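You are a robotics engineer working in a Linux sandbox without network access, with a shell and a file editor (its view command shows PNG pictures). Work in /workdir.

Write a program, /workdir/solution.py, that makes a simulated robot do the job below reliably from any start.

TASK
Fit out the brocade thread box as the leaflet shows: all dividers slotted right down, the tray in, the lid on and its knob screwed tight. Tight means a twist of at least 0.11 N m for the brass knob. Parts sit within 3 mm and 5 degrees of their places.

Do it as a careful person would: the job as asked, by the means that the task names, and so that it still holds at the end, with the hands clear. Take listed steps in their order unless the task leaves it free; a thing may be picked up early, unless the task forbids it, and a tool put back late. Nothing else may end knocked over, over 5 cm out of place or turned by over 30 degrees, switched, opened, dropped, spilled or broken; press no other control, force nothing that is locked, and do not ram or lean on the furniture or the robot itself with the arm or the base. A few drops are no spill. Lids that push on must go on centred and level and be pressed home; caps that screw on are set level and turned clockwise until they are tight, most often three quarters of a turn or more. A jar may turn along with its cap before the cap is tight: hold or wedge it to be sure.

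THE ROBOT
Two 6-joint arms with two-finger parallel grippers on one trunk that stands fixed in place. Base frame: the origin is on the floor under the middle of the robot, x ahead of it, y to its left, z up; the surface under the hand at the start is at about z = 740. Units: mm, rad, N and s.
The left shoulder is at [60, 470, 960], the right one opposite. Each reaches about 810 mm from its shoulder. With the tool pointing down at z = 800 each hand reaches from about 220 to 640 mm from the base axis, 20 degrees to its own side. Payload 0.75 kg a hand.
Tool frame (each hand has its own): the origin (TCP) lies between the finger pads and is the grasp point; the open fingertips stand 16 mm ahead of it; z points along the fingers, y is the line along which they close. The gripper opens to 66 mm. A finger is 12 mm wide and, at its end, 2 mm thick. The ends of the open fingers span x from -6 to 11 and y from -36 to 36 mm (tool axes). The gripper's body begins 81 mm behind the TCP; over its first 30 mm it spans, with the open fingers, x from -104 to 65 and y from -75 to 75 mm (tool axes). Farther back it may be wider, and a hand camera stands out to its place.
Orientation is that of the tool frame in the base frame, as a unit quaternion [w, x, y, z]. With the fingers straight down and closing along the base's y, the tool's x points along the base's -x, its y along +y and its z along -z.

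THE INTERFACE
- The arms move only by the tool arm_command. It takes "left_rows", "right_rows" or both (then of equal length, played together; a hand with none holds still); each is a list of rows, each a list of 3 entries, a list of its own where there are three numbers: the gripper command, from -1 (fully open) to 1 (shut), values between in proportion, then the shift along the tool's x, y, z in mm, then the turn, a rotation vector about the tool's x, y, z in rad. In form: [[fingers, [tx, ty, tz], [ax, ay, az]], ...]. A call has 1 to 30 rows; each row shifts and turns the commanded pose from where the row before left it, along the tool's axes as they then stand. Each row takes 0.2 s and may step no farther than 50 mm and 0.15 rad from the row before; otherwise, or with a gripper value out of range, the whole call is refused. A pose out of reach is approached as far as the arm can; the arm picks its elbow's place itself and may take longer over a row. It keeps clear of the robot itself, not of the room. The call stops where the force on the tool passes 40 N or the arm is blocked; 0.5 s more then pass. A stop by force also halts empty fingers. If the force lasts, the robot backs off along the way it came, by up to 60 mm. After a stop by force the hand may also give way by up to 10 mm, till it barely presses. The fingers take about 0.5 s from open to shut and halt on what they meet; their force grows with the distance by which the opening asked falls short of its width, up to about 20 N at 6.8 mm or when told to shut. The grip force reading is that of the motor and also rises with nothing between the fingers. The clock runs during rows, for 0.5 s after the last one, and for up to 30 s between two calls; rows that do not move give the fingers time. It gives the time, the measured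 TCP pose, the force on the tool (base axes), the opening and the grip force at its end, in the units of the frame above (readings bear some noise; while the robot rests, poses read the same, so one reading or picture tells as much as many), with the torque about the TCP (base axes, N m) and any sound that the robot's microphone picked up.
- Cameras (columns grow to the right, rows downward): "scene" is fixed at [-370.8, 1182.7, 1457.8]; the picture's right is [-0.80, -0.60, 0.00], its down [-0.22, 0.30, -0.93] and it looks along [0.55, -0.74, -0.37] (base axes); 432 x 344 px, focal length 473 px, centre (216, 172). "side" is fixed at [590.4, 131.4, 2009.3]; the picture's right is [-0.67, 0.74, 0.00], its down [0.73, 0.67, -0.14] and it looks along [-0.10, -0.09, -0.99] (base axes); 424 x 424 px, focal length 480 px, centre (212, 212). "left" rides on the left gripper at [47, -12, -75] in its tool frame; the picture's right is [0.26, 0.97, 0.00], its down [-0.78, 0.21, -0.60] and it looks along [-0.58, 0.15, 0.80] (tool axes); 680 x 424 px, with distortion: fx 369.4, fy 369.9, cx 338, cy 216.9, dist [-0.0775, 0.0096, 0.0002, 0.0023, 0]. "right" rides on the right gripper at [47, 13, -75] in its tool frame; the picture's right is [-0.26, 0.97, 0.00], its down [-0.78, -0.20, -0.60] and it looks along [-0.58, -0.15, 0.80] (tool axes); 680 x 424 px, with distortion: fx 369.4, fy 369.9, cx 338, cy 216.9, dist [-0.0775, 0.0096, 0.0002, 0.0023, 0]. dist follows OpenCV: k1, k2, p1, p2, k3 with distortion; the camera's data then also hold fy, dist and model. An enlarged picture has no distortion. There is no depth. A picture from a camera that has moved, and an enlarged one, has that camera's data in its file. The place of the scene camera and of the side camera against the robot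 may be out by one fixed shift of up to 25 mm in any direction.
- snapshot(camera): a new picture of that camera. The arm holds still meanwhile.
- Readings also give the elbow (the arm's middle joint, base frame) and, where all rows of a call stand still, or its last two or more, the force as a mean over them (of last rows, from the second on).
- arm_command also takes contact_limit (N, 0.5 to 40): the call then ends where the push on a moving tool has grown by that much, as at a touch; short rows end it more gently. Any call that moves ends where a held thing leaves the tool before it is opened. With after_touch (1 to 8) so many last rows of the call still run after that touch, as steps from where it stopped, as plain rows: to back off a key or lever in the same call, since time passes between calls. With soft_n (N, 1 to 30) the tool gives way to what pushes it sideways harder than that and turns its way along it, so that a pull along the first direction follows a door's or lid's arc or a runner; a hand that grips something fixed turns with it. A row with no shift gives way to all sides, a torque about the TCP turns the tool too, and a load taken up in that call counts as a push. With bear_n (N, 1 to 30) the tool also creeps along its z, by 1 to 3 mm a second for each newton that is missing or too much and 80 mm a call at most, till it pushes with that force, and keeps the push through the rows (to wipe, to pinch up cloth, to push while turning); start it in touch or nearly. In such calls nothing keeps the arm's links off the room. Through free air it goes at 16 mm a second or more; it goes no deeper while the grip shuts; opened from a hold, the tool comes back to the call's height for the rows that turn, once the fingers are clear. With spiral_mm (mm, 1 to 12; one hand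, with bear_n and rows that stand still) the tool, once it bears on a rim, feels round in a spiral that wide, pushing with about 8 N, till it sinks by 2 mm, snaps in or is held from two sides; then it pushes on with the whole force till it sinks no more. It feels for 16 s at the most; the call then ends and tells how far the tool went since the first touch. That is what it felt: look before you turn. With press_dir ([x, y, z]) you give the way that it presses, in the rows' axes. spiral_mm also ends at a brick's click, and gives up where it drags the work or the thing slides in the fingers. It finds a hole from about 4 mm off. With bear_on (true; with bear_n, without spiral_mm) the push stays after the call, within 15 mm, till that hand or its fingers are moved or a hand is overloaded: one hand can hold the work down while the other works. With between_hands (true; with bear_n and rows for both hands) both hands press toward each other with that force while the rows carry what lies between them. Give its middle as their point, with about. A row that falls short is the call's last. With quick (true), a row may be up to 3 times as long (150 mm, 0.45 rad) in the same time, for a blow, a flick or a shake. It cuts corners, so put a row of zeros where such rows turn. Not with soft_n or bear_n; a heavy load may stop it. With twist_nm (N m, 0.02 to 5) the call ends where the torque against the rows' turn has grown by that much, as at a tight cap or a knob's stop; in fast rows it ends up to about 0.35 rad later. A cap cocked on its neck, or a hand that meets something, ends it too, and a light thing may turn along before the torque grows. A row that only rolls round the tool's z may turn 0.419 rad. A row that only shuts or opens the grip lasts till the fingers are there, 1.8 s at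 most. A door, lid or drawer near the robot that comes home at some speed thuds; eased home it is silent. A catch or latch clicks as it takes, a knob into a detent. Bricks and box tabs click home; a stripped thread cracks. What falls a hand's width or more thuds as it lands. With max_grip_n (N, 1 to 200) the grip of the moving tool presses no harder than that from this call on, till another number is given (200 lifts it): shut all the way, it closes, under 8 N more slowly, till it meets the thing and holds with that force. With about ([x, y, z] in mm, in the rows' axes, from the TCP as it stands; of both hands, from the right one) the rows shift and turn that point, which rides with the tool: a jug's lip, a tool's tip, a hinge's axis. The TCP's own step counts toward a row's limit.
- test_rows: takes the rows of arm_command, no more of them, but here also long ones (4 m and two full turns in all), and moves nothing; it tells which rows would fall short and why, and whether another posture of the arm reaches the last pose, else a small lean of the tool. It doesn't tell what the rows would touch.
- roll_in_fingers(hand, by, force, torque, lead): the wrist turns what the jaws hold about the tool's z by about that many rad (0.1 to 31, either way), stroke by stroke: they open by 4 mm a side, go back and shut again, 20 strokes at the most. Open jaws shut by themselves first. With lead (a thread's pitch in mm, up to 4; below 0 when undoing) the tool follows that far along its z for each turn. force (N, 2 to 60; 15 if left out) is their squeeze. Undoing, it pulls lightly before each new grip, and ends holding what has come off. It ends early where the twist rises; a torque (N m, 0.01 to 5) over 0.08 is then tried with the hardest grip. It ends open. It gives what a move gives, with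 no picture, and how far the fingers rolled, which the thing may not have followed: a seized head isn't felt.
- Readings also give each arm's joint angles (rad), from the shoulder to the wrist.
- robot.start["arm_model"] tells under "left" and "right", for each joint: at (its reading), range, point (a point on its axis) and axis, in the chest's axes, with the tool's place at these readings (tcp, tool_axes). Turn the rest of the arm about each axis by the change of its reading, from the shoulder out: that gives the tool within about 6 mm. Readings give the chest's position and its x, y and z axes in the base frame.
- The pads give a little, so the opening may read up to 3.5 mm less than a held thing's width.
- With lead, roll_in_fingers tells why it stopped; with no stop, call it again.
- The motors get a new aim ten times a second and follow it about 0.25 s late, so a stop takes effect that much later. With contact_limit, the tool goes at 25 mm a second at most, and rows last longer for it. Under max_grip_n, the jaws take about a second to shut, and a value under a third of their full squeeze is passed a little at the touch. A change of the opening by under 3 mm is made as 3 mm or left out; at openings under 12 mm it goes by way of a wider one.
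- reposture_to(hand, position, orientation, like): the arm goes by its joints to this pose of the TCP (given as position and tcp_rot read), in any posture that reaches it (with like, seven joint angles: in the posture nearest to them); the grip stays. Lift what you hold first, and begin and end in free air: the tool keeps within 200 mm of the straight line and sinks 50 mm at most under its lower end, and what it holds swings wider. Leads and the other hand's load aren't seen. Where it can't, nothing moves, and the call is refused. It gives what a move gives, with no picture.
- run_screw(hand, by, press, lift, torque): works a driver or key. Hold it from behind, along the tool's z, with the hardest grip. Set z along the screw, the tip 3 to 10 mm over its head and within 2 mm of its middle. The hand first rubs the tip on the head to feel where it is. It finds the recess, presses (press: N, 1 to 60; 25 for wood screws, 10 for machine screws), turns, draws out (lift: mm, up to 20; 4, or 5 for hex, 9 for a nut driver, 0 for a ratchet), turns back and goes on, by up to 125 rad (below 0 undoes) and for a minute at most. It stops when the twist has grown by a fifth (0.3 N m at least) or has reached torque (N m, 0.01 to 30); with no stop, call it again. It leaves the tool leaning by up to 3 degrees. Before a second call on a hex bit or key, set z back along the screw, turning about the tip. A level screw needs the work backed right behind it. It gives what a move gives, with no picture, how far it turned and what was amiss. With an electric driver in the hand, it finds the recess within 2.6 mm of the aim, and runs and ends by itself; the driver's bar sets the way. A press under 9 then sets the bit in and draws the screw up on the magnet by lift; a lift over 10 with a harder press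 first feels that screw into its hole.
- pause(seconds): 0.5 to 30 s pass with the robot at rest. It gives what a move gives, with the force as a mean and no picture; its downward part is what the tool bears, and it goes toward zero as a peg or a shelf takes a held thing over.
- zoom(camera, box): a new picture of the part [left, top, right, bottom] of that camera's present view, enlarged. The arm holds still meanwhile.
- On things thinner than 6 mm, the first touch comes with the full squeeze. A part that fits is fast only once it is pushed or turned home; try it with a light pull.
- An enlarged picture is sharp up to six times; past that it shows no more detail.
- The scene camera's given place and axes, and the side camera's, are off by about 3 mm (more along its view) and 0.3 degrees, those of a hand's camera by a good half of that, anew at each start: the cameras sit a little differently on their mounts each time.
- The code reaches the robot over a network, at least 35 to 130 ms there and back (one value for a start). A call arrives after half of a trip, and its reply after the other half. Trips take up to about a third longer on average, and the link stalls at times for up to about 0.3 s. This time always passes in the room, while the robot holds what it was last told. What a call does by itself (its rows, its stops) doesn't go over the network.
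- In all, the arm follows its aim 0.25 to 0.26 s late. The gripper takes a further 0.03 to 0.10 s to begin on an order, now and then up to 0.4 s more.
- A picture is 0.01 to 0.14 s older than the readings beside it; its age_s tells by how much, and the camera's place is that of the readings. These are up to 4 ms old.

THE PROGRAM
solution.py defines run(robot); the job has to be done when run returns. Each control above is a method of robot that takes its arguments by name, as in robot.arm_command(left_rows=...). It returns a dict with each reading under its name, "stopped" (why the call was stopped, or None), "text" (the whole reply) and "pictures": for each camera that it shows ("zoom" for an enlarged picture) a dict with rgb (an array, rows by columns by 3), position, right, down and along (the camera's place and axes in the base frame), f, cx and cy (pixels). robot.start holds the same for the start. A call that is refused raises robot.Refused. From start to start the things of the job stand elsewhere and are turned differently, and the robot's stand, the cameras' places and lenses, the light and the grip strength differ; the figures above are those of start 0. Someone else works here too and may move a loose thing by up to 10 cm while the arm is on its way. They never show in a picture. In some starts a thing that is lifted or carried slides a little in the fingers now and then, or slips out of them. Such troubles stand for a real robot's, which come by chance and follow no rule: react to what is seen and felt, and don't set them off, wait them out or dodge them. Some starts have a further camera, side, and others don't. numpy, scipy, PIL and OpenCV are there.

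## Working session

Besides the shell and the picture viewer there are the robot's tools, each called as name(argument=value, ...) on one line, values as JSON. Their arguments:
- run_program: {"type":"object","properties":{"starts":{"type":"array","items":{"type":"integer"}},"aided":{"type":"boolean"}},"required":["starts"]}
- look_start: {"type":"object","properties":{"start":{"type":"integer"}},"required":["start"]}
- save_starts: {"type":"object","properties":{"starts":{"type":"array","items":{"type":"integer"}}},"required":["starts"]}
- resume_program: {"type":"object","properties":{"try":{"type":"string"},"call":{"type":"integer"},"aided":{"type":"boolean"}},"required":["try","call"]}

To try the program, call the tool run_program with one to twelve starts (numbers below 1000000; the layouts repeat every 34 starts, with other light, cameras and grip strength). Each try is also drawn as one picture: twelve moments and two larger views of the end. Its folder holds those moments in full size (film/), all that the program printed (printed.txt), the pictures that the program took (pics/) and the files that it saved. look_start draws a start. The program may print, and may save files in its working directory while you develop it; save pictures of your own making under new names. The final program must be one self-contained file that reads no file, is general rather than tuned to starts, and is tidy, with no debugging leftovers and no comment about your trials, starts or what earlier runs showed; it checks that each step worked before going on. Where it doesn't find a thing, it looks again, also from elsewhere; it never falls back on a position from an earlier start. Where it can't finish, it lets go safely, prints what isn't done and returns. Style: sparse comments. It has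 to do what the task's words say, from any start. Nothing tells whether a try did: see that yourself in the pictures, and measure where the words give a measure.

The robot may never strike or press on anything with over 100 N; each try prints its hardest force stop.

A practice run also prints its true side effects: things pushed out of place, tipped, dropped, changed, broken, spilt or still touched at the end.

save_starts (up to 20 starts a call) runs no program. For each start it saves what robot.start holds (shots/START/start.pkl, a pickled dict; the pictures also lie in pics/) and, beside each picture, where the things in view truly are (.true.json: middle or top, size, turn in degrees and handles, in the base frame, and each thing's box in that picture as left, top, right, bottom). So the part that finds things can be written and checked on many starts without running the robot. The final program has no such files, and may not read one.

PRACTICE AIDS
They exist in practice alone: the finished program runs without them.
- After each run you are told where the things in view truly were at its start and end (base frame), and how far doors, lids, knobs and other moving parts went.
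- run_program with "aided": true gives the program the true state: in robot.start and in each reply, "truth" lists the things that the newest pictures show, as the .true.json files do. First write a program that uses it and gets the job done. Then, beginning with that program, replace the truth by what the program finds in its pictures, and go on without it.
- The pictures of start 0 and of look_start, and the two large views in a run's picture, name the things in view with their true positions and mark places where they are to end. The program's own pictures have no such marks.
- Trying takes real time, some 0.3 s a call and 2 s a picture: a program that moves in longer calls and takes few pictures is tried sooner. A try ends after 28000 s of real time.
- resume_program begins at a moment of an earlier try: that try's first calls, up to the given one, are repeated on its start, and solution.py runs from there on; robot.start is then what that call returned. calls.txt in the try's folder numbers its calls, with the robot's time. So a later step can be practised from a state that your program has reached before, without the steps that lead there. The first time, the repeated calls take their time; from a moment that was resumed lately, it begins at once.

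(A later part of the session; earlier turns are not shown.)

```bash
cd /workdir && cat tools/hook.py; for f in leanstat.py lowhist.py tilts.py lg.py lg.sh; do echo "--- $f"; cat tools/$f; done; cat exp.py; ls runs/080_start190 | head -30; cat exp_low.py
```

```text
# ======== development hooks (never in the final program)
import pickle as _pk, time as _time, traceback as _tb
np.set_printoptions(precision=2, suppress=True, linewidth=200)
_LOG = open('log.txt', 'w'); _N = [0]; _TRUTH = {}; _T = [0.]
_KIND = {'low divider': 'low', 'cross divider': 'cross', 'long divider': 'long', 'lift-out tray': 'tray',
         'brocade thread box': 'box', 'brocade lid': 'lid', 'brass knob': 'knob'}
def log(*a):
    print('%6.1f c%d' % (_T[0], _TRUTH.get('calls', 0)), *a, file=_LOG, flush=True)
class Spy:
    def __init__(s, robot):
        s._r = robot; s.start = robot.start; s.Refused = robot.Refused; _TRUTH['now'] = robot.start.get('truth')
    def __getattr__(s, n):
        f = getattr(s._r, n)
        def call(**k):
            r = f(**k); _TRUTH['calls'] = _TRUTH.get('calls', 0) + 1; _TRUTH['reply'] = r
            _T[0] = r.get('t', _T[0])
            if r.get('truth'): _TRUTH['now'] = r['truth']
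            if r.get('pictures'): _TRUTH['pic'] = next(iter(r['pictures'].values()))
            if r.get('stopped'): log('STOPPED', n, r['stopped'])
            extra = [l for l in r['text'].split('\n') if not l.startswith(('t:', 'left', 'right', 'chest', 'arm_command stops so far', 'stops so far', 'stopped in')) and l.strip()]
            if extra and n not in ('snapshot', 'zoom'): log('TEXT', n, ' | '.join(extra)[:400])
            return r
        return call
def true_things():
    return [(_KIND[t['name']], turned([*t['centre'][:2], t['foot_top_z'][0]], np.radians(t['yaw'])), t) for t in _TRUTH['now'] or () if t['name'] in _KIND]
def show(T): return '%s yaw %.1f tilt %.1f' % (np.round(T[:3, 3], 1), np.degrees(yaw_of(T)), tilt_of(T))
def showd(d): return '%s %s' % (np.round(d[:3], 1), np.round(np.degrees(d[3:]), 1))
_view = Arm.view
def _v(self, reply):
    v = _view(self, reply); _N[0] += 1; v.n = _N[0]; v.canvas = v.rgb[:, :, ::-1].astype(np.uint8).copy()
    pic = dict(_TRUTH['pic']); pic['rgb'] = cv2.imencode('.png', np.asarray(pic['rgb']))[1]
    _pk.dump(dict(pic=pic, T=v.T, q=v.q, hand=self.name, opening=self.opening, truth=reply.get('truth')), open('v%03d.pkl' % v.n, 'wb'))
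    cv2.imwrite('v%03d.jpg' % v.n, v.canvas)
    return v
Arm.view = _v
_fit = fit
def fit(views, shape, T0, cov, others=(), tries=2):
    f = _fit(views, shape, T0, cov, others, tries); v = views[0]
    if hasattr(v, 'n'):
        kind = ([k for k in SHAPES if SHAPES[k] is shape] + ['?'])[0]
        tt = [(np.linalg.norm(T[:3, 3] - f.T[:3, 3]), t) for k, T, t in true_things() if k == kind]
        t = min(tt, key=lambda x: x[0])[1] if tt else None
        log('  fit v%03d %s %.2f/%d/%d' % (v.n, kind, f.score, f.count, f.shown), show(f.T), 'step', showd(offset(T0, f.T)),
            'true %s %s %s %s' % (t['centre'][:2], t['foot_top_z'][0], t['yaw'], t['tilt']) if t else '')
        for p in Edges(v, shape, f.T, others).uv:
            cv2.circle(v.canvas, tuple(np.rint(p * 16).astype(int)), 12, (0, 255, 255) if f.score > .5 else (0, 0, 255), -1, cv2.LINE_AA, 4)
        cv2.imwrite('v%03d.jpg' % v.n, v.canvas)
    return f
_cal = calibrate
def calibrate(arms, sightings, places):
    m = _cal(arms, sightings, places)
    if len(sightings) > 9:
        log('calib', [show(B) for B in places], m.round(1))
        for a in arms: log('  ', a.name, np.degrees(a.errors[:10]), a.errors[10:13], np.degrees(a.errors[13:]))
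    return m
_rows = Arm.rows; _JL = []
def _r(self, rows, **o):
    r = _rows(self, rows, **o)
    _JL.append((self.name, self.solve(self.aim, self.q), self.q, self.chain(self.q)[1], r[self.name + '_force'], r[self.name + '_ft_torque'], r['stopped'], len(rows)))
    _pk.dump(_JL, open('joints.pkl', 'wb'))
    return r
Arm.rows = _r

def checkpoint(c, name=''):
    import base64, zlib
    objs = c.arms + c.things + ([c.rest] if c.rest else [])
    def enc(v):
        if isinstance(v, (Thing, Arm)): return ('ref', [i for i, o in enumerate(objs) if o is v][0])
        if isinstance(v, list): return [enc(x) for x in v]
        if isinstance(v, tuple): return ('tuple', [enc(x) for x in v])
        if isinstance(v, View): return ('view', {k: x for k, x in v.__dict__.items() if k in ('h', 'w', 'f', 'c', 'dist', 'T')})
        return v
    dump = [{k: enc(v) for k, v in o.__dict__.items() if k not in ('robot', 'shape')} for o in objs + [c]]
    n = _TRUTH.get('calls', 0)
    open('state%04d.b64' % n, 'w').write(base64.b64encode(zlib.compress(_pk.dumps((dump, n, _N[0])))).decode())
    log('CHECKPOINT', n, name)
    if name in ('lid', 'knob', 'end'): leans(c, name)
def restore(robot, text):
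    import base64, zlib
    dump, n, v = _pk.loads(zlib.decompress(base64.b64decode(text)))
    _TRUTH['calls'] = n; _N[0] = v
    objs = [Arm.__new__(Arm), Arm.__new__(Arm)] + [Thing(d['kind']) for d in dump[2:-1]] + [Job(robot) if 0 else Job.__new__(Job)]
    def dec(v):
        if isinstance(v, list): return [dec(x) for x in v]
        if isinstance(v, tuple) and len(v) == 2 and isinstance(v[0], str):
            if v[0] == 'ref': return objs[v[1]]
            if v[0] == 'tuple': return tuple(dec(v[1]))
            w = View.__new__(View); w.__dict__.update(v[1]); return w
        return v
    for o, d in zip(objs, dump): o.__dict__.update({k: dec(v) for k, v in d.items()})
    for o in objs[:2] + objs[-1:]: o.robot = robot
    return objs[-1]
def tell(c, arm, s):
    t = None
    if _TRUTH.get('now'):
        arm.look()
        t = {k: x for k, T, x in true_things()}
        t = (np.array(t['knob']['centre']) - t['lid']['centre'], t['knob']['tilt'], t['lid']['centre'], t['lid']['tilt']) if 'knob' in t and 'lid' in t else None
    log('KNOB', s, np.round(c.knob.p - apply(c.lid.T, LID[2] * UP), 1), 't%.1f' % tilt_of(c.knob.T), arm.force, arm.opening, 'true', t)

def leans(c, s):
    if _TRUTH.get('now'):
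        t = c.robot.snapshot(camera='scene').get('truth') or []
        log('LEANS', s, *[[a['tilt'] for a in sorted(t, key=lambda a: a['centre'][1]) if a['name'].startswith(k)] for k in ('low', 'cross', 'long', 'lift', 'brocade lid')])
def tilt_of(T): return np.degrees(np.arccos(np.clip(T[2, 2], -1, 1)))
def truly(c, part, s):
    if _TRUTH.get('now'):
        t = [a for cam in ('scene', 'left') for a in c.robot.snapshot(camera=cam).get('truth') or [] if a['name'].startswith(part.kind)]
        if t:
            a = min(t, key=lambda a: np.linalg.norm(a['centre'] - part.middle))
            log('TRULY', s, part.kind, 'est-true', np.round(part.middle - a['centre'], 1), 'tilt %.0f/%s' % (tilt_of(part.T), a['tilt']), 'z', a['centre'][2])
--- leanstat.py
import glob, re, sys
for f in sorted(glob.glob('runs/*/log.txt')):
    if f[5:8] < sys.argv[1]: continue
    L = open(f).read().split('\n')
    ls = {m.group(1): m.group(2) for l in L for m in [re.search(r'LEANS (\w+) (\[.*?\] \[.*?\])', l)] if m}
    if 'caught' not in ls or 'end' not in ls: continue
    i = max(i for i, l in enumerate(L) if 'LEANS caught' in l)
    def lid(l):
        m = re.search(r'fit v\d+ lid .*true \[(.*?)\] \S+ (\S+)', l); return m and (m.group(1), m.group(2))
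    before = [lid(l) for l in L[:i] if lid(l)][-1]; after = [lid(l) for l in L[i:] if lid(l)][0]
    snug = [' '.join(l.split()[5:]) for l in L[i:] if 'stroke True' in l]
    print(f[5:-8], ls['caught'], '->', ls['end'], before, after, [s[:30] for s in snug])
--- lowhist.py
import sys,glob,pickle,re
for d in sorted(sum([glob.glob('/workdir/runs/%s*'%a.replace(':','_start')) for a in sys.argv[1:]],[])):
    log=open(d+'/log.txt').read().split('\n'); ev={}; last=''
    for l in log:
        m=re.match(r'\s*[\d.]+ c(\d+) (.*)',l)
        if not m: continue
        if re.match('CHECKPOINT|stroke|tighten|KNOB caught|straighten|feel|rub',m[2]): last=' '.join(m[2].split()[:3 if m[2].startswith('CH') else 1])
        v=re.search(r'fit (v\d+)',m[2])
        if v: ev[v[1]]=(m[1],last)
    print(d[-12:]); prev=None
    for f in sorted(glob.glob(d+'/v*.pkl')):
        t=pickle.load(open(f,'rb'))['truth'] or []
        x=sorted([(a['centre'][1],int(a['centre'][2]),a['tilt']) for a in t if a['name'].startswith('low') and 795<a['centre'][2]<812])
        x=[a[1:] for a in x]
        if x and [a[1] for a in x]!=prev: print('  ',f[-8:-4],ev.get(f[-8:-4]),x); prev=[a[1] for a in x]
--- tilts.py
import sys,glob,pickle
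for d in sorted(sum([glob.glob('/workdir/runs/%s_*'%a) for a in sys.argv[1:]],[])):
    last={}
    for f in sorted(glob.glob(d+'/v*.pkl')):
        t=pickle.load(open(f,'rb'))['truth'] or []
        for k in ('long','cross','low','lift','brocade lid','brass'):
            x=[a for a in t if a['name'].startswith(k)]
            if len(x)>=len(last.get(k,[])) and x: last[k]=x
    print(d[-12:], {k:[a['tilt'] for a in v] for k,v in last.items()})
--- lg.py
#!/usr/bin/env python3
# lg.py run_start from_call to_call [exclude-regex] [include-regex]
import sys,re,glob
d=glob.glob('/workdir/runs/%s*'%sys.argv[1].replace(':','_start'))[0]; a=int(sys.argv[2]); b=int(sys.argv[3])
ex=sys.argv[4] if len(sys.argv)>4 and sys.argv[4] else 'settle|TEXT'; inc=sys.argv[5] if len(sys.argv)>5 else ''
for l in open(d+'/log.txt'):
    m=re.match(r'\s*[\d.]+ c(\d+) (.*)',l)
    if not m or not a<=int(m[1])<=b or re.search(ex,m[2]) or not re.search(inc,m[2]): continue
    t=re.sub(r'\s+',' ',m[2]).replace('[ ','[').replace(' ]',']').replace(' yaw ',' ').replace(' tilt ',' t').replace('np.float64','')
    t=re.sub(r'(\d)\.0?(?=[ ,\]])',r'\1',t).replace('-0 ','0 ').replace('-0]','0]')
    print(m[1],t.strip()[:190])
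--- lg.sh
#!/bin/sh
# usage: lg.sh run [pattern-start] [pattern-end]
sed -n "/${2:-=====}/,/${3:-ZZZZ}/p" /workdir/runs/$1*/log.txt | grep -v 'TEXT arm_command stopped' | sed 's/  */ /g; s/\[ /[/g; s/^ [0-9.]* //; s/ yaw / /; s/ tilt / t/; s/\] 7\([0-9]*\)\.0 /] 7\1 /; s/\.0,/,/; s/\.0\]/]/' | cut -c1-170
main = run
calls.txt
film
film.png
joints.pkl
log.txt
pics
printed.txt
solution.py
state0096.b64
state0188.b64
state0224.b64
state0260.b64
state0296.b64
state0333.b64
state0368.b64
state0407.b64
state0446.b64
state0480.b64
state0518.b64
state0561.b64
state0728.b64
v001.jpg
v001.pkl
v002.jpg
v002.pkl
v003.jpg
v003.pkl
v004.jpg
v004.pkl
v005.jpg
_rows2 = Arm.rows; _LAST = [None]
def _r2(self, rows, **o):
    r = _rows2(self, rows, **o)
    t = self.robot.snapshot(camera='scene').get('truth') or []
    x = sorted([(a['centre'][1], a['tilt'], a['yaw'], a['foot_top_z']) for a in t if a['name'].startswith('low') and 795 < a['centre'][2] < 812])
    k = [a[1] for a in x]
    if k != _LAST[0]:
        log('LOWS', x, [f.name for f in _tb.extract_stack()[-5:-1]], [(a['centre'], a['yaw']) for a in t if a['name'].startswith(('lift', 'brocade thread'))])
    _LAST[0] = k
    return r
Arm.rows = _r2
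def main(robot):
    c = restore(robot, STATE)
    try: c.fit_all()
    except Trouble: log(_tb.format_exc()); print('trouble')
    c.tidy_up()
```

```bash
cd /workdir && python3 tools/lowhist.py 080 079 | cut -c1-150; grep -h "LEANS" runs/080_*/log.txt runs/079_*/log.txt | grep -E "tidied| lid " | awk '{$1="";$2="";print}' | cut -c1-100
```

```text
079_start176
079_start177
   v081 ('399', 'straighten') [(804, 0)]
   v085 ('437', 'straighten') [(804, 0), (804, 0)]
   v089 ('473', 'straighten') [(804, 0), (804, 0), (804, 0)]
079_start178
   v083 ('445', 'straighten') [(804, 0)]
   v087 ('484', 'straighten') [(804, 0), (804, 1)]
   v091 ('519', 'straighten') [(804, 0), (805, 3), (805, 6)]
   v095 ('559', 'rub') [(804, 0), (805, 3), (805, 5)]
   v110 ('732', 'tighten') [(804, 0), (805, 3), (805, 4)]
079_start179
   v081 ('447', 'straighten') [(804, 0)]
   v085 ('485', 'straighten') [(804, 0), (804, 0)]
   v089 ('523', 'straighten') [(804, 0), (804, 0), (804, 0)]
079_start180
   v088 ('451', 'straighten') [(804, 0)]
   v092 ('489', 'straighten') [(804, 0), (804, 0)]
   v096 ('524', 'straighten') [(804, 0), (804, 0), (804, 0)]
079_start181
   v081 ('441', 'straighten') [(804, 0)]
   v085 ('476', 'straighten') [(804, 0), (804, 0)]
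   v089 ('514', 'straighten') [(805, 1), (804, 1), (804, 0)]
   v108 ('729', 'tighten') [(804, 1), (804, 0), (804, 0)]
079_start182
   v085 ('447', 'straighten') [(804, 0)]
   v089 ('480', 'straighten') [(804, 0), (804, 0)]
   v093 ('512', 'straighten') [(804, 0), (804, 0), (804, 0)]
   v112 ('714', 'tighten') [(804, 0), (804, 0), (805, 3)]
079_start183
079_start184
   v101 ('493', 'straighten') [(804, 0)]
   v105 ('525', 'straighten') [(804, 0), (804, 0)]
   v109 ('562', 'straighten') [(804, 1), (804, 0), (804, 1)]
   v113 ('596', 'rub') [(804, 0), (804, 0), (804, 0)]
   v130 None [(804, 0), (804, 0), (805, 4)]
   v135 ('783', 'tighten') [(804, 0), (804, 0), (805, 3)]
079_start185
   v087 ('446', 'straighten') [(804, 1)]
   v091 ('480', 'straighten') [(804, 0), (804, 0)]
   v095 ('515', 'straighten') [(804, 0), (804, 0), (804, 0)]
079_start186
   v083 ('442', 'straighten') [(804, 0)]
   v087 ('477', 'straighten') [(804, 0), (804, 0)]
   v091 ('513', 'straighten') [(804, 0), (804, 0), (804, 0)]
079_start187
   v083 ('435', 'straighten') [(804, 0)]
   v087 ('468', 'straighten') [(804, 0), (804, 0)]
   v091 ('504', 'straighten') [(804, 0), (804, 0), (804, 0)]
080_start176
   v083 ('453', 'straighten') [(805, 1)]
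   v087 ('489', 'straighten') [(804, 0), (804, 0)]
   v091 ('530', 'straighten') [(804, 1), (804, 0), (804, 0)]
080_start183
   v083 ('459', 'straighten') [(804, 0)]
   v087 ('491', 'straighten') [(804, 0), (804, 0)]
   v091 ('527', 'straighten') [(804, 0), (804, 0), (805, 2)]
   v105 None [(804, 0), (804, 0), (805, 1)]
   v110 ('726', 'tighten') [(804, 0), (805, 2), (804, 0)]
080_start188
   v083 ('435', 'straighten') [(804, 0)]
   v087 ('470', 'straighten') [(805, 1), (804, 0)]
   v091 ('506', 'straighten') [(804, 0), (804, 1), (804, 0)]
   v095 ('543', 'rub') [(804, 0), (804, 0), (804, 0)]
080_start189
080_start190
   v083 ('446', 'straighten') [(804, 1)]
   v087 ('480', 'straighten') [(804, 0), (804, 0)]
   v091 ('518', 'straighten') [(804, 0), (805, 1), (804, 0)]
080_start191
   v083 ('439', 'straighten') [(804, 0)]
   v087 ('475', 'straighten') [(804, 0), (804, 0)]
   v091 ('512', 'straighten') [(804, 1), (804, 0), (804, 0)]
   v095 ('548', 'rub') [(804, 0), (804, 0), (804, 0)]
080_start192
   v101 ('500', 'straighten') [(804, 0)]
   v105 ('535', 'straighten') [(804, 0), (804, 0)]
   v109 ('572', 'straighten') [(805, 1), (804, 0), (804, 0)]
   v117 None [(804, 0), (804, 0), (804, 0)]
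080_start193
   v083 ('448', 'straighten') [(804, 0)]
   v087 ('488', 'straighten') [(804, 0), (804, 0)]
   v091 ('525', 'straighten') [(804, 0), (804, 0), (804, 0)]
080_start194
   v085 ('460', 'straighten') [(804, 0)]
   v089 ('494', 'straighten') [(804, 0), (804, 0)]
   v093 ('532', 'straighten') [(804, 0), (804, 0), (804, 0)]
080_start195
   v094 ('495', 'straighten') [(804, 0)]
   v098 ('539', 'straighten') [(804, 0), (804, 0)]
   v102 ('576', 'straighten') [(804, 0), (804, 0), (805, 2)]
080_start196
   v083 ('452', 'straighten') [(804, 0)]
   v087 ('488', 'straighten') [(804, 0), (804, 0)]
   v091 ('523', 'straighten') [(804, 0), (804, 0), (804, 0)]
080_start197
   v085 ('429', 'straighten') [(804, 0)]
   v089 ('467', 'straighten') [(804, 0), (804, 0)]
   v093 ('501', 'straighten') [(804, 0), (804, 0), (804, 0)]
   v112 ('709', 'tighten') [(804, 0), (805, 2), (804, 0)]
  LEANS lid [1, 0, 0] [1, 0, 0] [0, 0] [0] [0]
  LEANS tidied [0, 0, 0] [0, 0, 0] [0, 0] [0] [0]
  LEANS lid [0, 0, 2] [0, 0, 0] [0, 0] [0] [0]
  LEANS tidied [0, 2, 0] [0, 0, 0] [0, 0] [0] [0]
  LEANS lid [0, 1, 0] [0, 0, 0] [0, 0] [0] [0]
  LEANS tidied [0, 0, 0] [0, 0, 0] [0, 0] [0] [0]
  LEANS tidied [0, 0, 0] [0, 0, 0] [2, 0] [0] [0]
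  LEANS lid [0, 1, 0] [0, 0, 0] [0, 0] [0] [0]
  LEANS tidied [0, 1, 0] [0, 0, 0] [0, 0] [0] [0]
  LEANS lid [1, 0, 0] [0, 1, 1] [0, 0] [0] [0]
  LEANS tidied [0, 0, 0] [0, 0, 0] [0, 0] [0] [0]
  LEANS lid [1, 0, 0] [0, 0, 0] [0, 0] [0] [0]
  LEANS tidied [0, 0, 0] [0, 0, 0] [0, 0] [0] [0]
  LEANS lid [0, 0, 0] [0, 0, 0] [0, 0] [0] [0]
  LEANS tidied [0, 0, 0] [0, 0, 0] [0, 0] [0] [0]
  LEANS lid [0, 0, 0] [0, 0, 0] [0, 0] [0] [0]
  LEANS tidied [0, 0, 0] [0, 0, 0] [0, 0] [0] [0]
  LEANS lid [0, 0, 2] [0, 0, 0] [0, 0] [0] [0]
  LEANS tidied [0, 0, 2] [0, 0, 0] [0, 0] [0] [0]
  LEANS lid [0, 0, 0] [0, 0, 0] [0, 0] [0] [0]
  LEANS tidied [0, 0, 0] [0, 0, 0] [0, 0] [0] [0]
  LEANS lid [0, 0, 0] [0, 0, 0] [0, 0] [0] [0]
  LEANS tidied [0, 2, 0] [0, 0, 0] [0, 0] [0] [0]
  LEANS tidied [0, 0, 0] [6, 0, 0] [0, 9] [0] [0]
  LEANS lid [0, 0, 0] [0, 0, 0] [0, 0] [0] [0]
  LEANS tidied [0, 0, 0] [0, 0, 0] [0, 0] [0] [0]
  LEANS lid [0, 3, 6] [0, 0, 0] [0, 0] [0] [0]
  LEANS tidied [0, 3, 4] [0, 0, 0] [0, 0] [0] [0]
  LEANS lid [0, 0, 0] [0, 1, 0] [0, 0] [0] [0]
  LEANS tidied [0, 0, 0] [0, 0, 0] [0, 0] [0] [0]
  LEANS lid [0, 0, 0] [0, 0, 0] [0, 0] [0] [0]
  LEANS tidied [0, 0, 0] [0, 0, 0] [0, 0] [0] [0]
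  LEANS lid [1, 1, 0] [0, 0, 0] [0, 0] [0] [0]
  LEANS tidied [1, 0, 0] [0, 0, 0] [0, 0] [0] [0]
  LEANS lid [0, 0, 0] [0, 0, 0] [0, 0] [0] [0]
  LEANS tidied [0, 0, 3] [0, 0, 0] [0, 0] [0] [0]
  LEANS tidied [0, 0, 0] [0, 0, 0] [0, 0] [0] [0]
  LEANS lid [1, 0, 1] [0, 0, 1] [0, 0] [0] [0]
  LEANS tidied [0, 0, 3] [0, 0, 0] [0, 0] [0] [0]
  LEANS lid [0, 0, 0] [0, 0, 0] [0, 0] [0] [0]
  LEANS tidied [0, 0, 0] [0, 0, 0] [0, 0] [0] [0]
  LEANS lid [0, 0, 0] [1, 0, 0] [0, 0] [0] [0]
  LEANS tidied [0, 0, 0] [0, 0, 0] [0, 0] [0] [0]
  LEANS lid [0, 0, 0] [0, 0, 0] [0, 0] [0] [0]
  LEANS tidied [0, 0, 0] [0, 0, 0] [0, 0] [0] [0]
```

```bash
cd /workdir && ls runs/082_start1018/film | head -30; ls runs/082_start1018/pics | tail -70 | tr '\n' ' '; grep -nE "zoom|snapshot" runs/082_start1018/calls.txt | tail -45 | tr '\n' ';'; cat tools/env.py; cat tools/ev.py; python3 tools/lg.py 079:178 445 530 'TEXT'
```

```text
00_0s.png
01_54s.png
02_95s.png
03_167s.png
04_242s.png
05_378s.png
06_522s.png
07_764s.png
08_898s.png
09_1106s.png
10_1302s.png
11_1569s.png
458_zoom.json 458_zoom.png 470_zoom.json 470_zoom.png 485_zoom.json 485_zoom.png 488_zoom.json 488_zoom.png 491_zoom.json 491_zoom.png 504_zoom.json 504_zoom.png 523_zoom.json 523_zoom.png 526_zoom.json 526_zoom.png 529_zoom.json 529_zoom.png 541_zoom.json 541_zoom.png 562_zoom.json 562_zoom.png 567_zoom.json 567_zoom.png 570_zoom.json 570_zoom.png 584_zoom.json 584_zoom.png 598_zoom.json 598_zoom.png 604_zoom.json 604_zoom.png 608_zoom.json 608_zoom.png 611_zoom.json 611_zoom.png 642_left.json 642_left.png 645_left.json 645_left.png 648_left.json 648_left.png 651_left.json 651_left.png 664_left.json 664_left.png 667_left.json 667_left.png 669_left.json 669_left.png 672_left.json 672_left.png 682_left.json 682_left.png 685_left.json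 685_left.png 775_left.json 775_left.png 778_left.json 778_left.png 781_left.json 781_left.png 784_left.json 784_left.png 790_zoom.json 790_zoom.png 796_zoom.json 796_zoom.png 799_left.json 799_left.png 348:348 705.8 s zoom;361:361 732.0 s zoom;366:366 742.3 s zoom;369:369 746.6 s zoom;375:375 758.4 s snapshot;382:382 771.0 s zoom;386:386 778.9 s zoom;394:394 803.8 s zoom;400:400 813.2 s zoom;405:405 823.8 s zoom;408:408 828.6 s zoom;419:419 852.1 s zoom;434:434 878.3 s zoom;437:437 883.7 s zoom;440:440 888.5 s zoom;452:452 914.7 s zoom;470:470 948.9 s zoom;473:473 953.8 s zoom;476:476 958.8 s zoom;488:488 986.2 s zoom;508:508 1025.4 s zoom;513:513 1035.9 s zoom;516:516 1040.1 s zoom;529:529 1067.8 s zoom;543:543 1101.8 s zoom;548:548 1115.1 s zoom;552:552 1124.2 s zoom;555:555 1128.1 s zoom;585:585 1190.9 s snapshot;588:588 1193.7 s snapshot;591:591 1196.9 s snapshot;594:594 1199.6 s snapshot;606:606 1234.6 s snapshot;609:609 1240.0 s snapshot;611:611 1241.3 s snapshot;614:614 1245.5 s snapshot;624:624 1272.1 s snapshot;627:627 1277.1 s snapshot;714:714 1492.6 s snapshot;717:717 1495.7 s snapshot;720:720 1498.9 s snapshot;723:723 1501.7 s snapshot;729:729 1517.0 s zoom;734:734 1530.6 s zoom;737:737 1535.3 s snapshot;import os, glob
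os.makedirs('/tmp/envrun', exist_ok=True); os.chdir('/tmp/envrun')
exec(''.join(open(f).read() for f in sorted(glob.glob('/workdir/src/[a-g]_*.py'))) + open('/workdir/tools/hook.py').read())
def states(run, name):
    ns = [int(l.split()[-2]) for l in open(f'/workdir/runs/{run}/log.txt') if 'CHECKPOINT' in l and l.split()[-1] == name]
    return [restore(None, open(f'/workdir/runs/{run}/state{n:04d}.b64').read()) for n in ns]
def load_view(run, n, c=None):
    d = _pk.load(open(f'/workdir/runs/{run}/v{n:03d}.pkl', 'rb')); pic = dict(d['pic']); pic['rgb'] = cv2.imdecode(pic['rgb'], 1)
    v = View(pic); v.T, v.q = d['T'], d['q']; v.hide_fingers(d['hand'], d['opening']); v.truth = d['truth']; v.other = pose((0, 0, 3000))
    return v
import sys, re, ast
last = None
for l in open(f'runs/{sys.argv[1]}/log.txt'):
    if 'STOPPED' in l or 'MODE' in l or 'tighten [' in l: print('      ', l[7:110].rstrip())
    m = re.search(r'(c\d+) EV (\S+) (\d+) (w\d+) (\(.*\)) (.*)', l)
    if not m: continue
    e = ast.literal_eval(m.group(5))
    key = (e[0], e[2], e[4], e[5], e[7])
    if last and (key[:2] != last[0][:2] or abs(key[2] - last[0][2]) > 1 or e[5] or e[7] or e[6] > 829 or max(abs(a - b) for a, b in zip(e[3], last[1])) > 1):
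        print(m.group(1), '/'.join(m.group(2).split('/')[-2:]).replace('_run_code', ''), m.group(3), m.group(4), e[0], e[1], e[2], 'dyaw', key[2] - last[0][2], 'dp', [a - b for a, b in zip(e[3], last[1])], 'lid', e[6], e[7], m.group(6).split()[-1])
    last = key, e[3]
445 fit v083 box 0.91/311/318 [350 1.3 744.6] 73.2 t0.4 step [-0.2 -0.1 0] [0 0.1 0] true [352, 4] 746 -106 0
445 fit v083 tray 0.55/218/365 [350.6 1.7 788.8] 73.2 t0.4 step [0.4 -0.7 0.2] [0 0 0] true [352, 4] 790 -106 0
445 fit v083 low 0.90/98/98 [364.7 46.6 791.5] 163.8 t0.2 step [-0.5 -0.1 -0.2] [-0.4 -0.3 0.6] true [365, 49] 793 -16 0
445 SEATED? low True [-0.63 -0.72 -0.49] [-0.48 0.66 0.17]
445 CHECKPOINT 445 low
445 ===== low left cost 6 lean 6
448 fit v084 low 0.87/106/107 [395.3 225.8 745.6] 96.2 t0.4 step [1 9.8 0.3] [-0.4 0.1 0.6] true [394, 229] 746 -83 0
451 fit v085 low 0.88/69/69 [396.9 226.1 745.4] 96.3 t2.9 step [0.2 -1.5 0.1] [-2.9 0 0.1] true [394, 229] 746 -83 0
453 settle 0 [5 -0.1 4.4] [-0.1 -0.9 0] [0.7 -0.4 0.3]
454 settle 1 [1.4 -0.9 0.7] [-0.2 -0.1 0] [-0.2 -0.8 -0.1]
455 settle 2 [0.7 0.3 0.8] [0 0 0.2] [0.6 -0.3 -0.1]
456 settle 0 [0.4 0.3 0.3] [0.1 -0.1 0] [1.7 0 -1.4]
456 at grasp [0.2 0.5 -0.3] [-0.1 0.1 0]
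457 shut 2.3 [2 -0.9 -1]
458 lift 2.3 [0.9 0 -0.9] [-0.1 0 -0.1] [0.2 0.5 -0.8]
461 settle 0 [6 -0.1 -5.5] [-0.3 -0.9 -0.6] [1 -0.3 0.2]
462 settle 1 [2.5 -0.6 -2.1] [-0.2 -0.5 -0.1] [-1.4 3.4 -0.7]
464 fit v086 box 0.94/250/251 [349.2 1.7 744.5] 73.2 t0.3 step [0.2 0.9 -0.1] [0.1 0 0] true [352, 5] 746 -106 0
464 fit v086 tray 0.43/129/267 [349.9 2.3 788.7] 73.2 t0.3 step [0.2 0.1 0] [0 0 0] true [352, 4] 790 -106 0
464 fit v086 low 0.83/83/89 [347.9 3.2 832.1] 163.2 t0 step [0.5 0 -0.6] [0 0 0.1] true [350, 5] 834 -16 0
464 hover [2 -0.4 40.4] [-0.2 -0.3 0] [-0.4 1.4 -1] 2.3
465 settle 0 [-0.5 0 1.1] [0.1 0.1 -0.1] [-2.2 3.2 -1.1]
466 settle 0 [0.3 0.1 -1] [0.2 0 0.1] [1.3 -1.7 -0.4]
466 in [0.3 0.1 12.5] [0.2 0 0.1] [1.3 -1.7 -0.4] 2.3
468 settle 0 [-0.3 0.9 -2.6] [0 0.1 -0.2] [1 -1.6 -1.1]
469 settle 1 [-0.7 1.3 3] [0.1 0.2 0.1] [1.1 -3.4 0.4]
470 settle 2 [0.1 -1.5 -0.4] [-0.2 -0.2 0.1] [1 0.7 -0.9]
471 settle 3 [0.2 -1.9 0.1] [-0.1 -0.1 0.1] [0.7 -0.9 0.5]
472 feel 0 [-0.1 -1.9 0.2] [-0.1 0 0.1]
475 settle 0 [0.1 -1.2 -0.8] [-0.3 0.1 0] [0.4 -0.6 0.6]
476 settle 1 [-1.2 0.7 0.8] [0.2 0.2 0.1] [0.8 -2.1 -0.1]
477 settle 2 [1.4 -1 -1.3] [-0.3 -0.3 -0.2] [0.7 -0.5 -0.7]
478 settle 3 [0.6 0.7 0.2] [0.1 0 0.1] [-0.1 -1 0]
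479 straighten 2.3 [0.1 0.5 1.4] [0 0.1 0] [0.1 -0.7 0.6]
484 fit v087 box 0.90/283/297 [349.2 1.7 744.5] 73.2 t0.3 step [0 0 0] [0.1 0 0] true [352, 4] 746 -106 0
484 fit v087 tray 0.54/191/327 [350 1.8 788.5] 73.2 t0.3 step [-0.2 -0.2 -0.2] [0 0 0] true [352, 4] 790 -106 0
484 fit v087 low 0.93/87/87 [350.3 1.8 791.2] 163.4 t0.2 step [-0.3 -0.1 -0.4] [-0.4 -0.2 0.2] true [352, 3] 793 -16 0
484 SEATED? low True [-0.39 -0.37 -0.61] [-0.29 0.24 -0.13]
484 CHECKPOINT 484 low
484 ===== low left cost 11.7 lean 12
487 fit v088 low 0.86/102/107 [316.4 217.2 745.4] 96.2 t0.5 step [0.2 9.1 0.1] [-0.5 0 0.6] true [315, 218] 746 -83 0
490 fit v089 low 0.83/57/59 [316.7 217.1 745.4] 96.3 t0.3 step [-0.1 -0.2 0.1] [0.3 0 0] true [315, 218] 746 -83 0
492 settle 0 [6.9 -1.7 5.2] [-0.4 -1.1 0.5] [-0.3 -0.2 -0.1]
493 settle 1 [3.6 -0.1 1.4] [-0.1 -0.3 0] [-0.8 0.1 0.1]
494 settle 2 [1.3 -0.3 0.2] [-0.3 -0.1 -0.2] [-0.8 1 -0.4]
495 settle 0 [1.1 -0.8 0.1] [-0.2 0.1 0.1] [0.4 -1 -1]
495 at grasp [-0.9 1 0.1] [0.1 -0.2 -0.1]
496 shut 2.3 [0.8 -0.1 -0.1]
497 lift 2.3 [-0.3 -0.1 -0.6] [-0.1 -0.2 0] [-0.1 0.9 -0.3]
500 settle 0 [8.2 0.1 -7.7] [-0.3 -1.3 -0.6] [0.5 -2.2 -0.1]
501 settle 1 [2.1 0.9 -1.1] [-0.2 -0.3 -0.2] [-0.9 3.2 -0.8]
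503 fit v090 box 0.94/213/217 [349.4 1.7 744.6] 73.1 t0.3 step [0 -0.2 0.1] [0 0 -0.1] true [352, 5] 746 -106 0
503 fit v090 tray 0.39/60/137 [350.3 1.7 788.5] 73.1 t0.3 step [0 -0.1 -0.1] [0 0 -0.1] true [352, 4] 790 -106 0
503 fit v090 low 0.81/67/71 [333.5 -43.3 833.2] 162.9 t0.3 step [0.6 0.1 -0.6] [-0.1 0.3 -0.1] true [337, -42] 835 -16 0
503 hover [2.6 1.1 41.5] [-0.2 0.1 -0.2] [-2.4 3.6 -0.2] 2.3
504 settle 0 [0.2 -0.8 -3.1] [-0.2 0.1 0] [2 -3.5 -0.3]
505 settle 1 [-0.3 0.5 -0.1] [0.2 0 0] [1.4 -3.8 -0.8]
506 settle 0 [0.8 -0.9 0.7] [-0.2 -0.1 -0.2] [-1.3 2.9 -0.2]
507 settle 1 [0.2 0.1 -0.4] [0 -0.3 0] [-2.3 3 -0.4]
507 in [0.2 0.1 13.1] [0 -0.3 0] [-2.3 3 -0.4] 2.3
509 settle 0 [-0.1 -0.1 -1.8] [0 0 0] [-1.9 3.8 -0.5]
510 feel 0 [-0.4 0.1 -1.7] [0.1 0 0]
513 settle 0 [0 0.3 0.4] [0.1 -0.2 0.3] [1.4 -1.9 0]
514 straighten 2.3 [-0.6 0.3 1.5] [0.1 0 0.3] [0.1 -0.1 -0.1]
519 fit v091 box 0.89/211/226 [349.3 1.5 744.5] 73.2 t0.3 step [-0.1 0 0] [0 0 0] true [352, 4] 746 -106 0
519 fit v091 tray 0.48/109/196 [350.6 1.5 788.5] 73.1 t0.3 step [0.1 -0.5 -0.1] [0 0 -0.1] true [352, 3] 790 -106 0
519 fit v091 low 0.93/94/94 [337.5 -43.9 791.8] 163.8 t0.6 step [-1.1 0.2 0] [-0.8 -0.1 0.7] true [340, -42] 793 -15 0
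519 SEATED? low True [-1.2 -0.5 -0.15] [-1.12 1.2 0.13]
519 CHECKPOINT 519 lid
520 LEANS lid [0, 3, 6] [0, 0, 0] [0, 0] [0] [0]
520 ===== lid right cost 3.7 lean 9
525 fit v092 lid 0.76/77/119 [603.8 -272.7 760.4] 94.2 t0.2 step [2.2 -1.3 3] [-0.2 -0.2 0.9] true [609, -268] 758 -85 0
528 fit v093 lid 0.86/61/64 [603.3 -272.9 759.2] 94.1 t0 step [-0.6 2.5 1.8] [0 0 -0.2] true [609, -268] 758 -85 0
530 settle 0 [-0.9 2.4 0.8] [0.6 0.3 0.1] [-2.5 -1.6 0]
```

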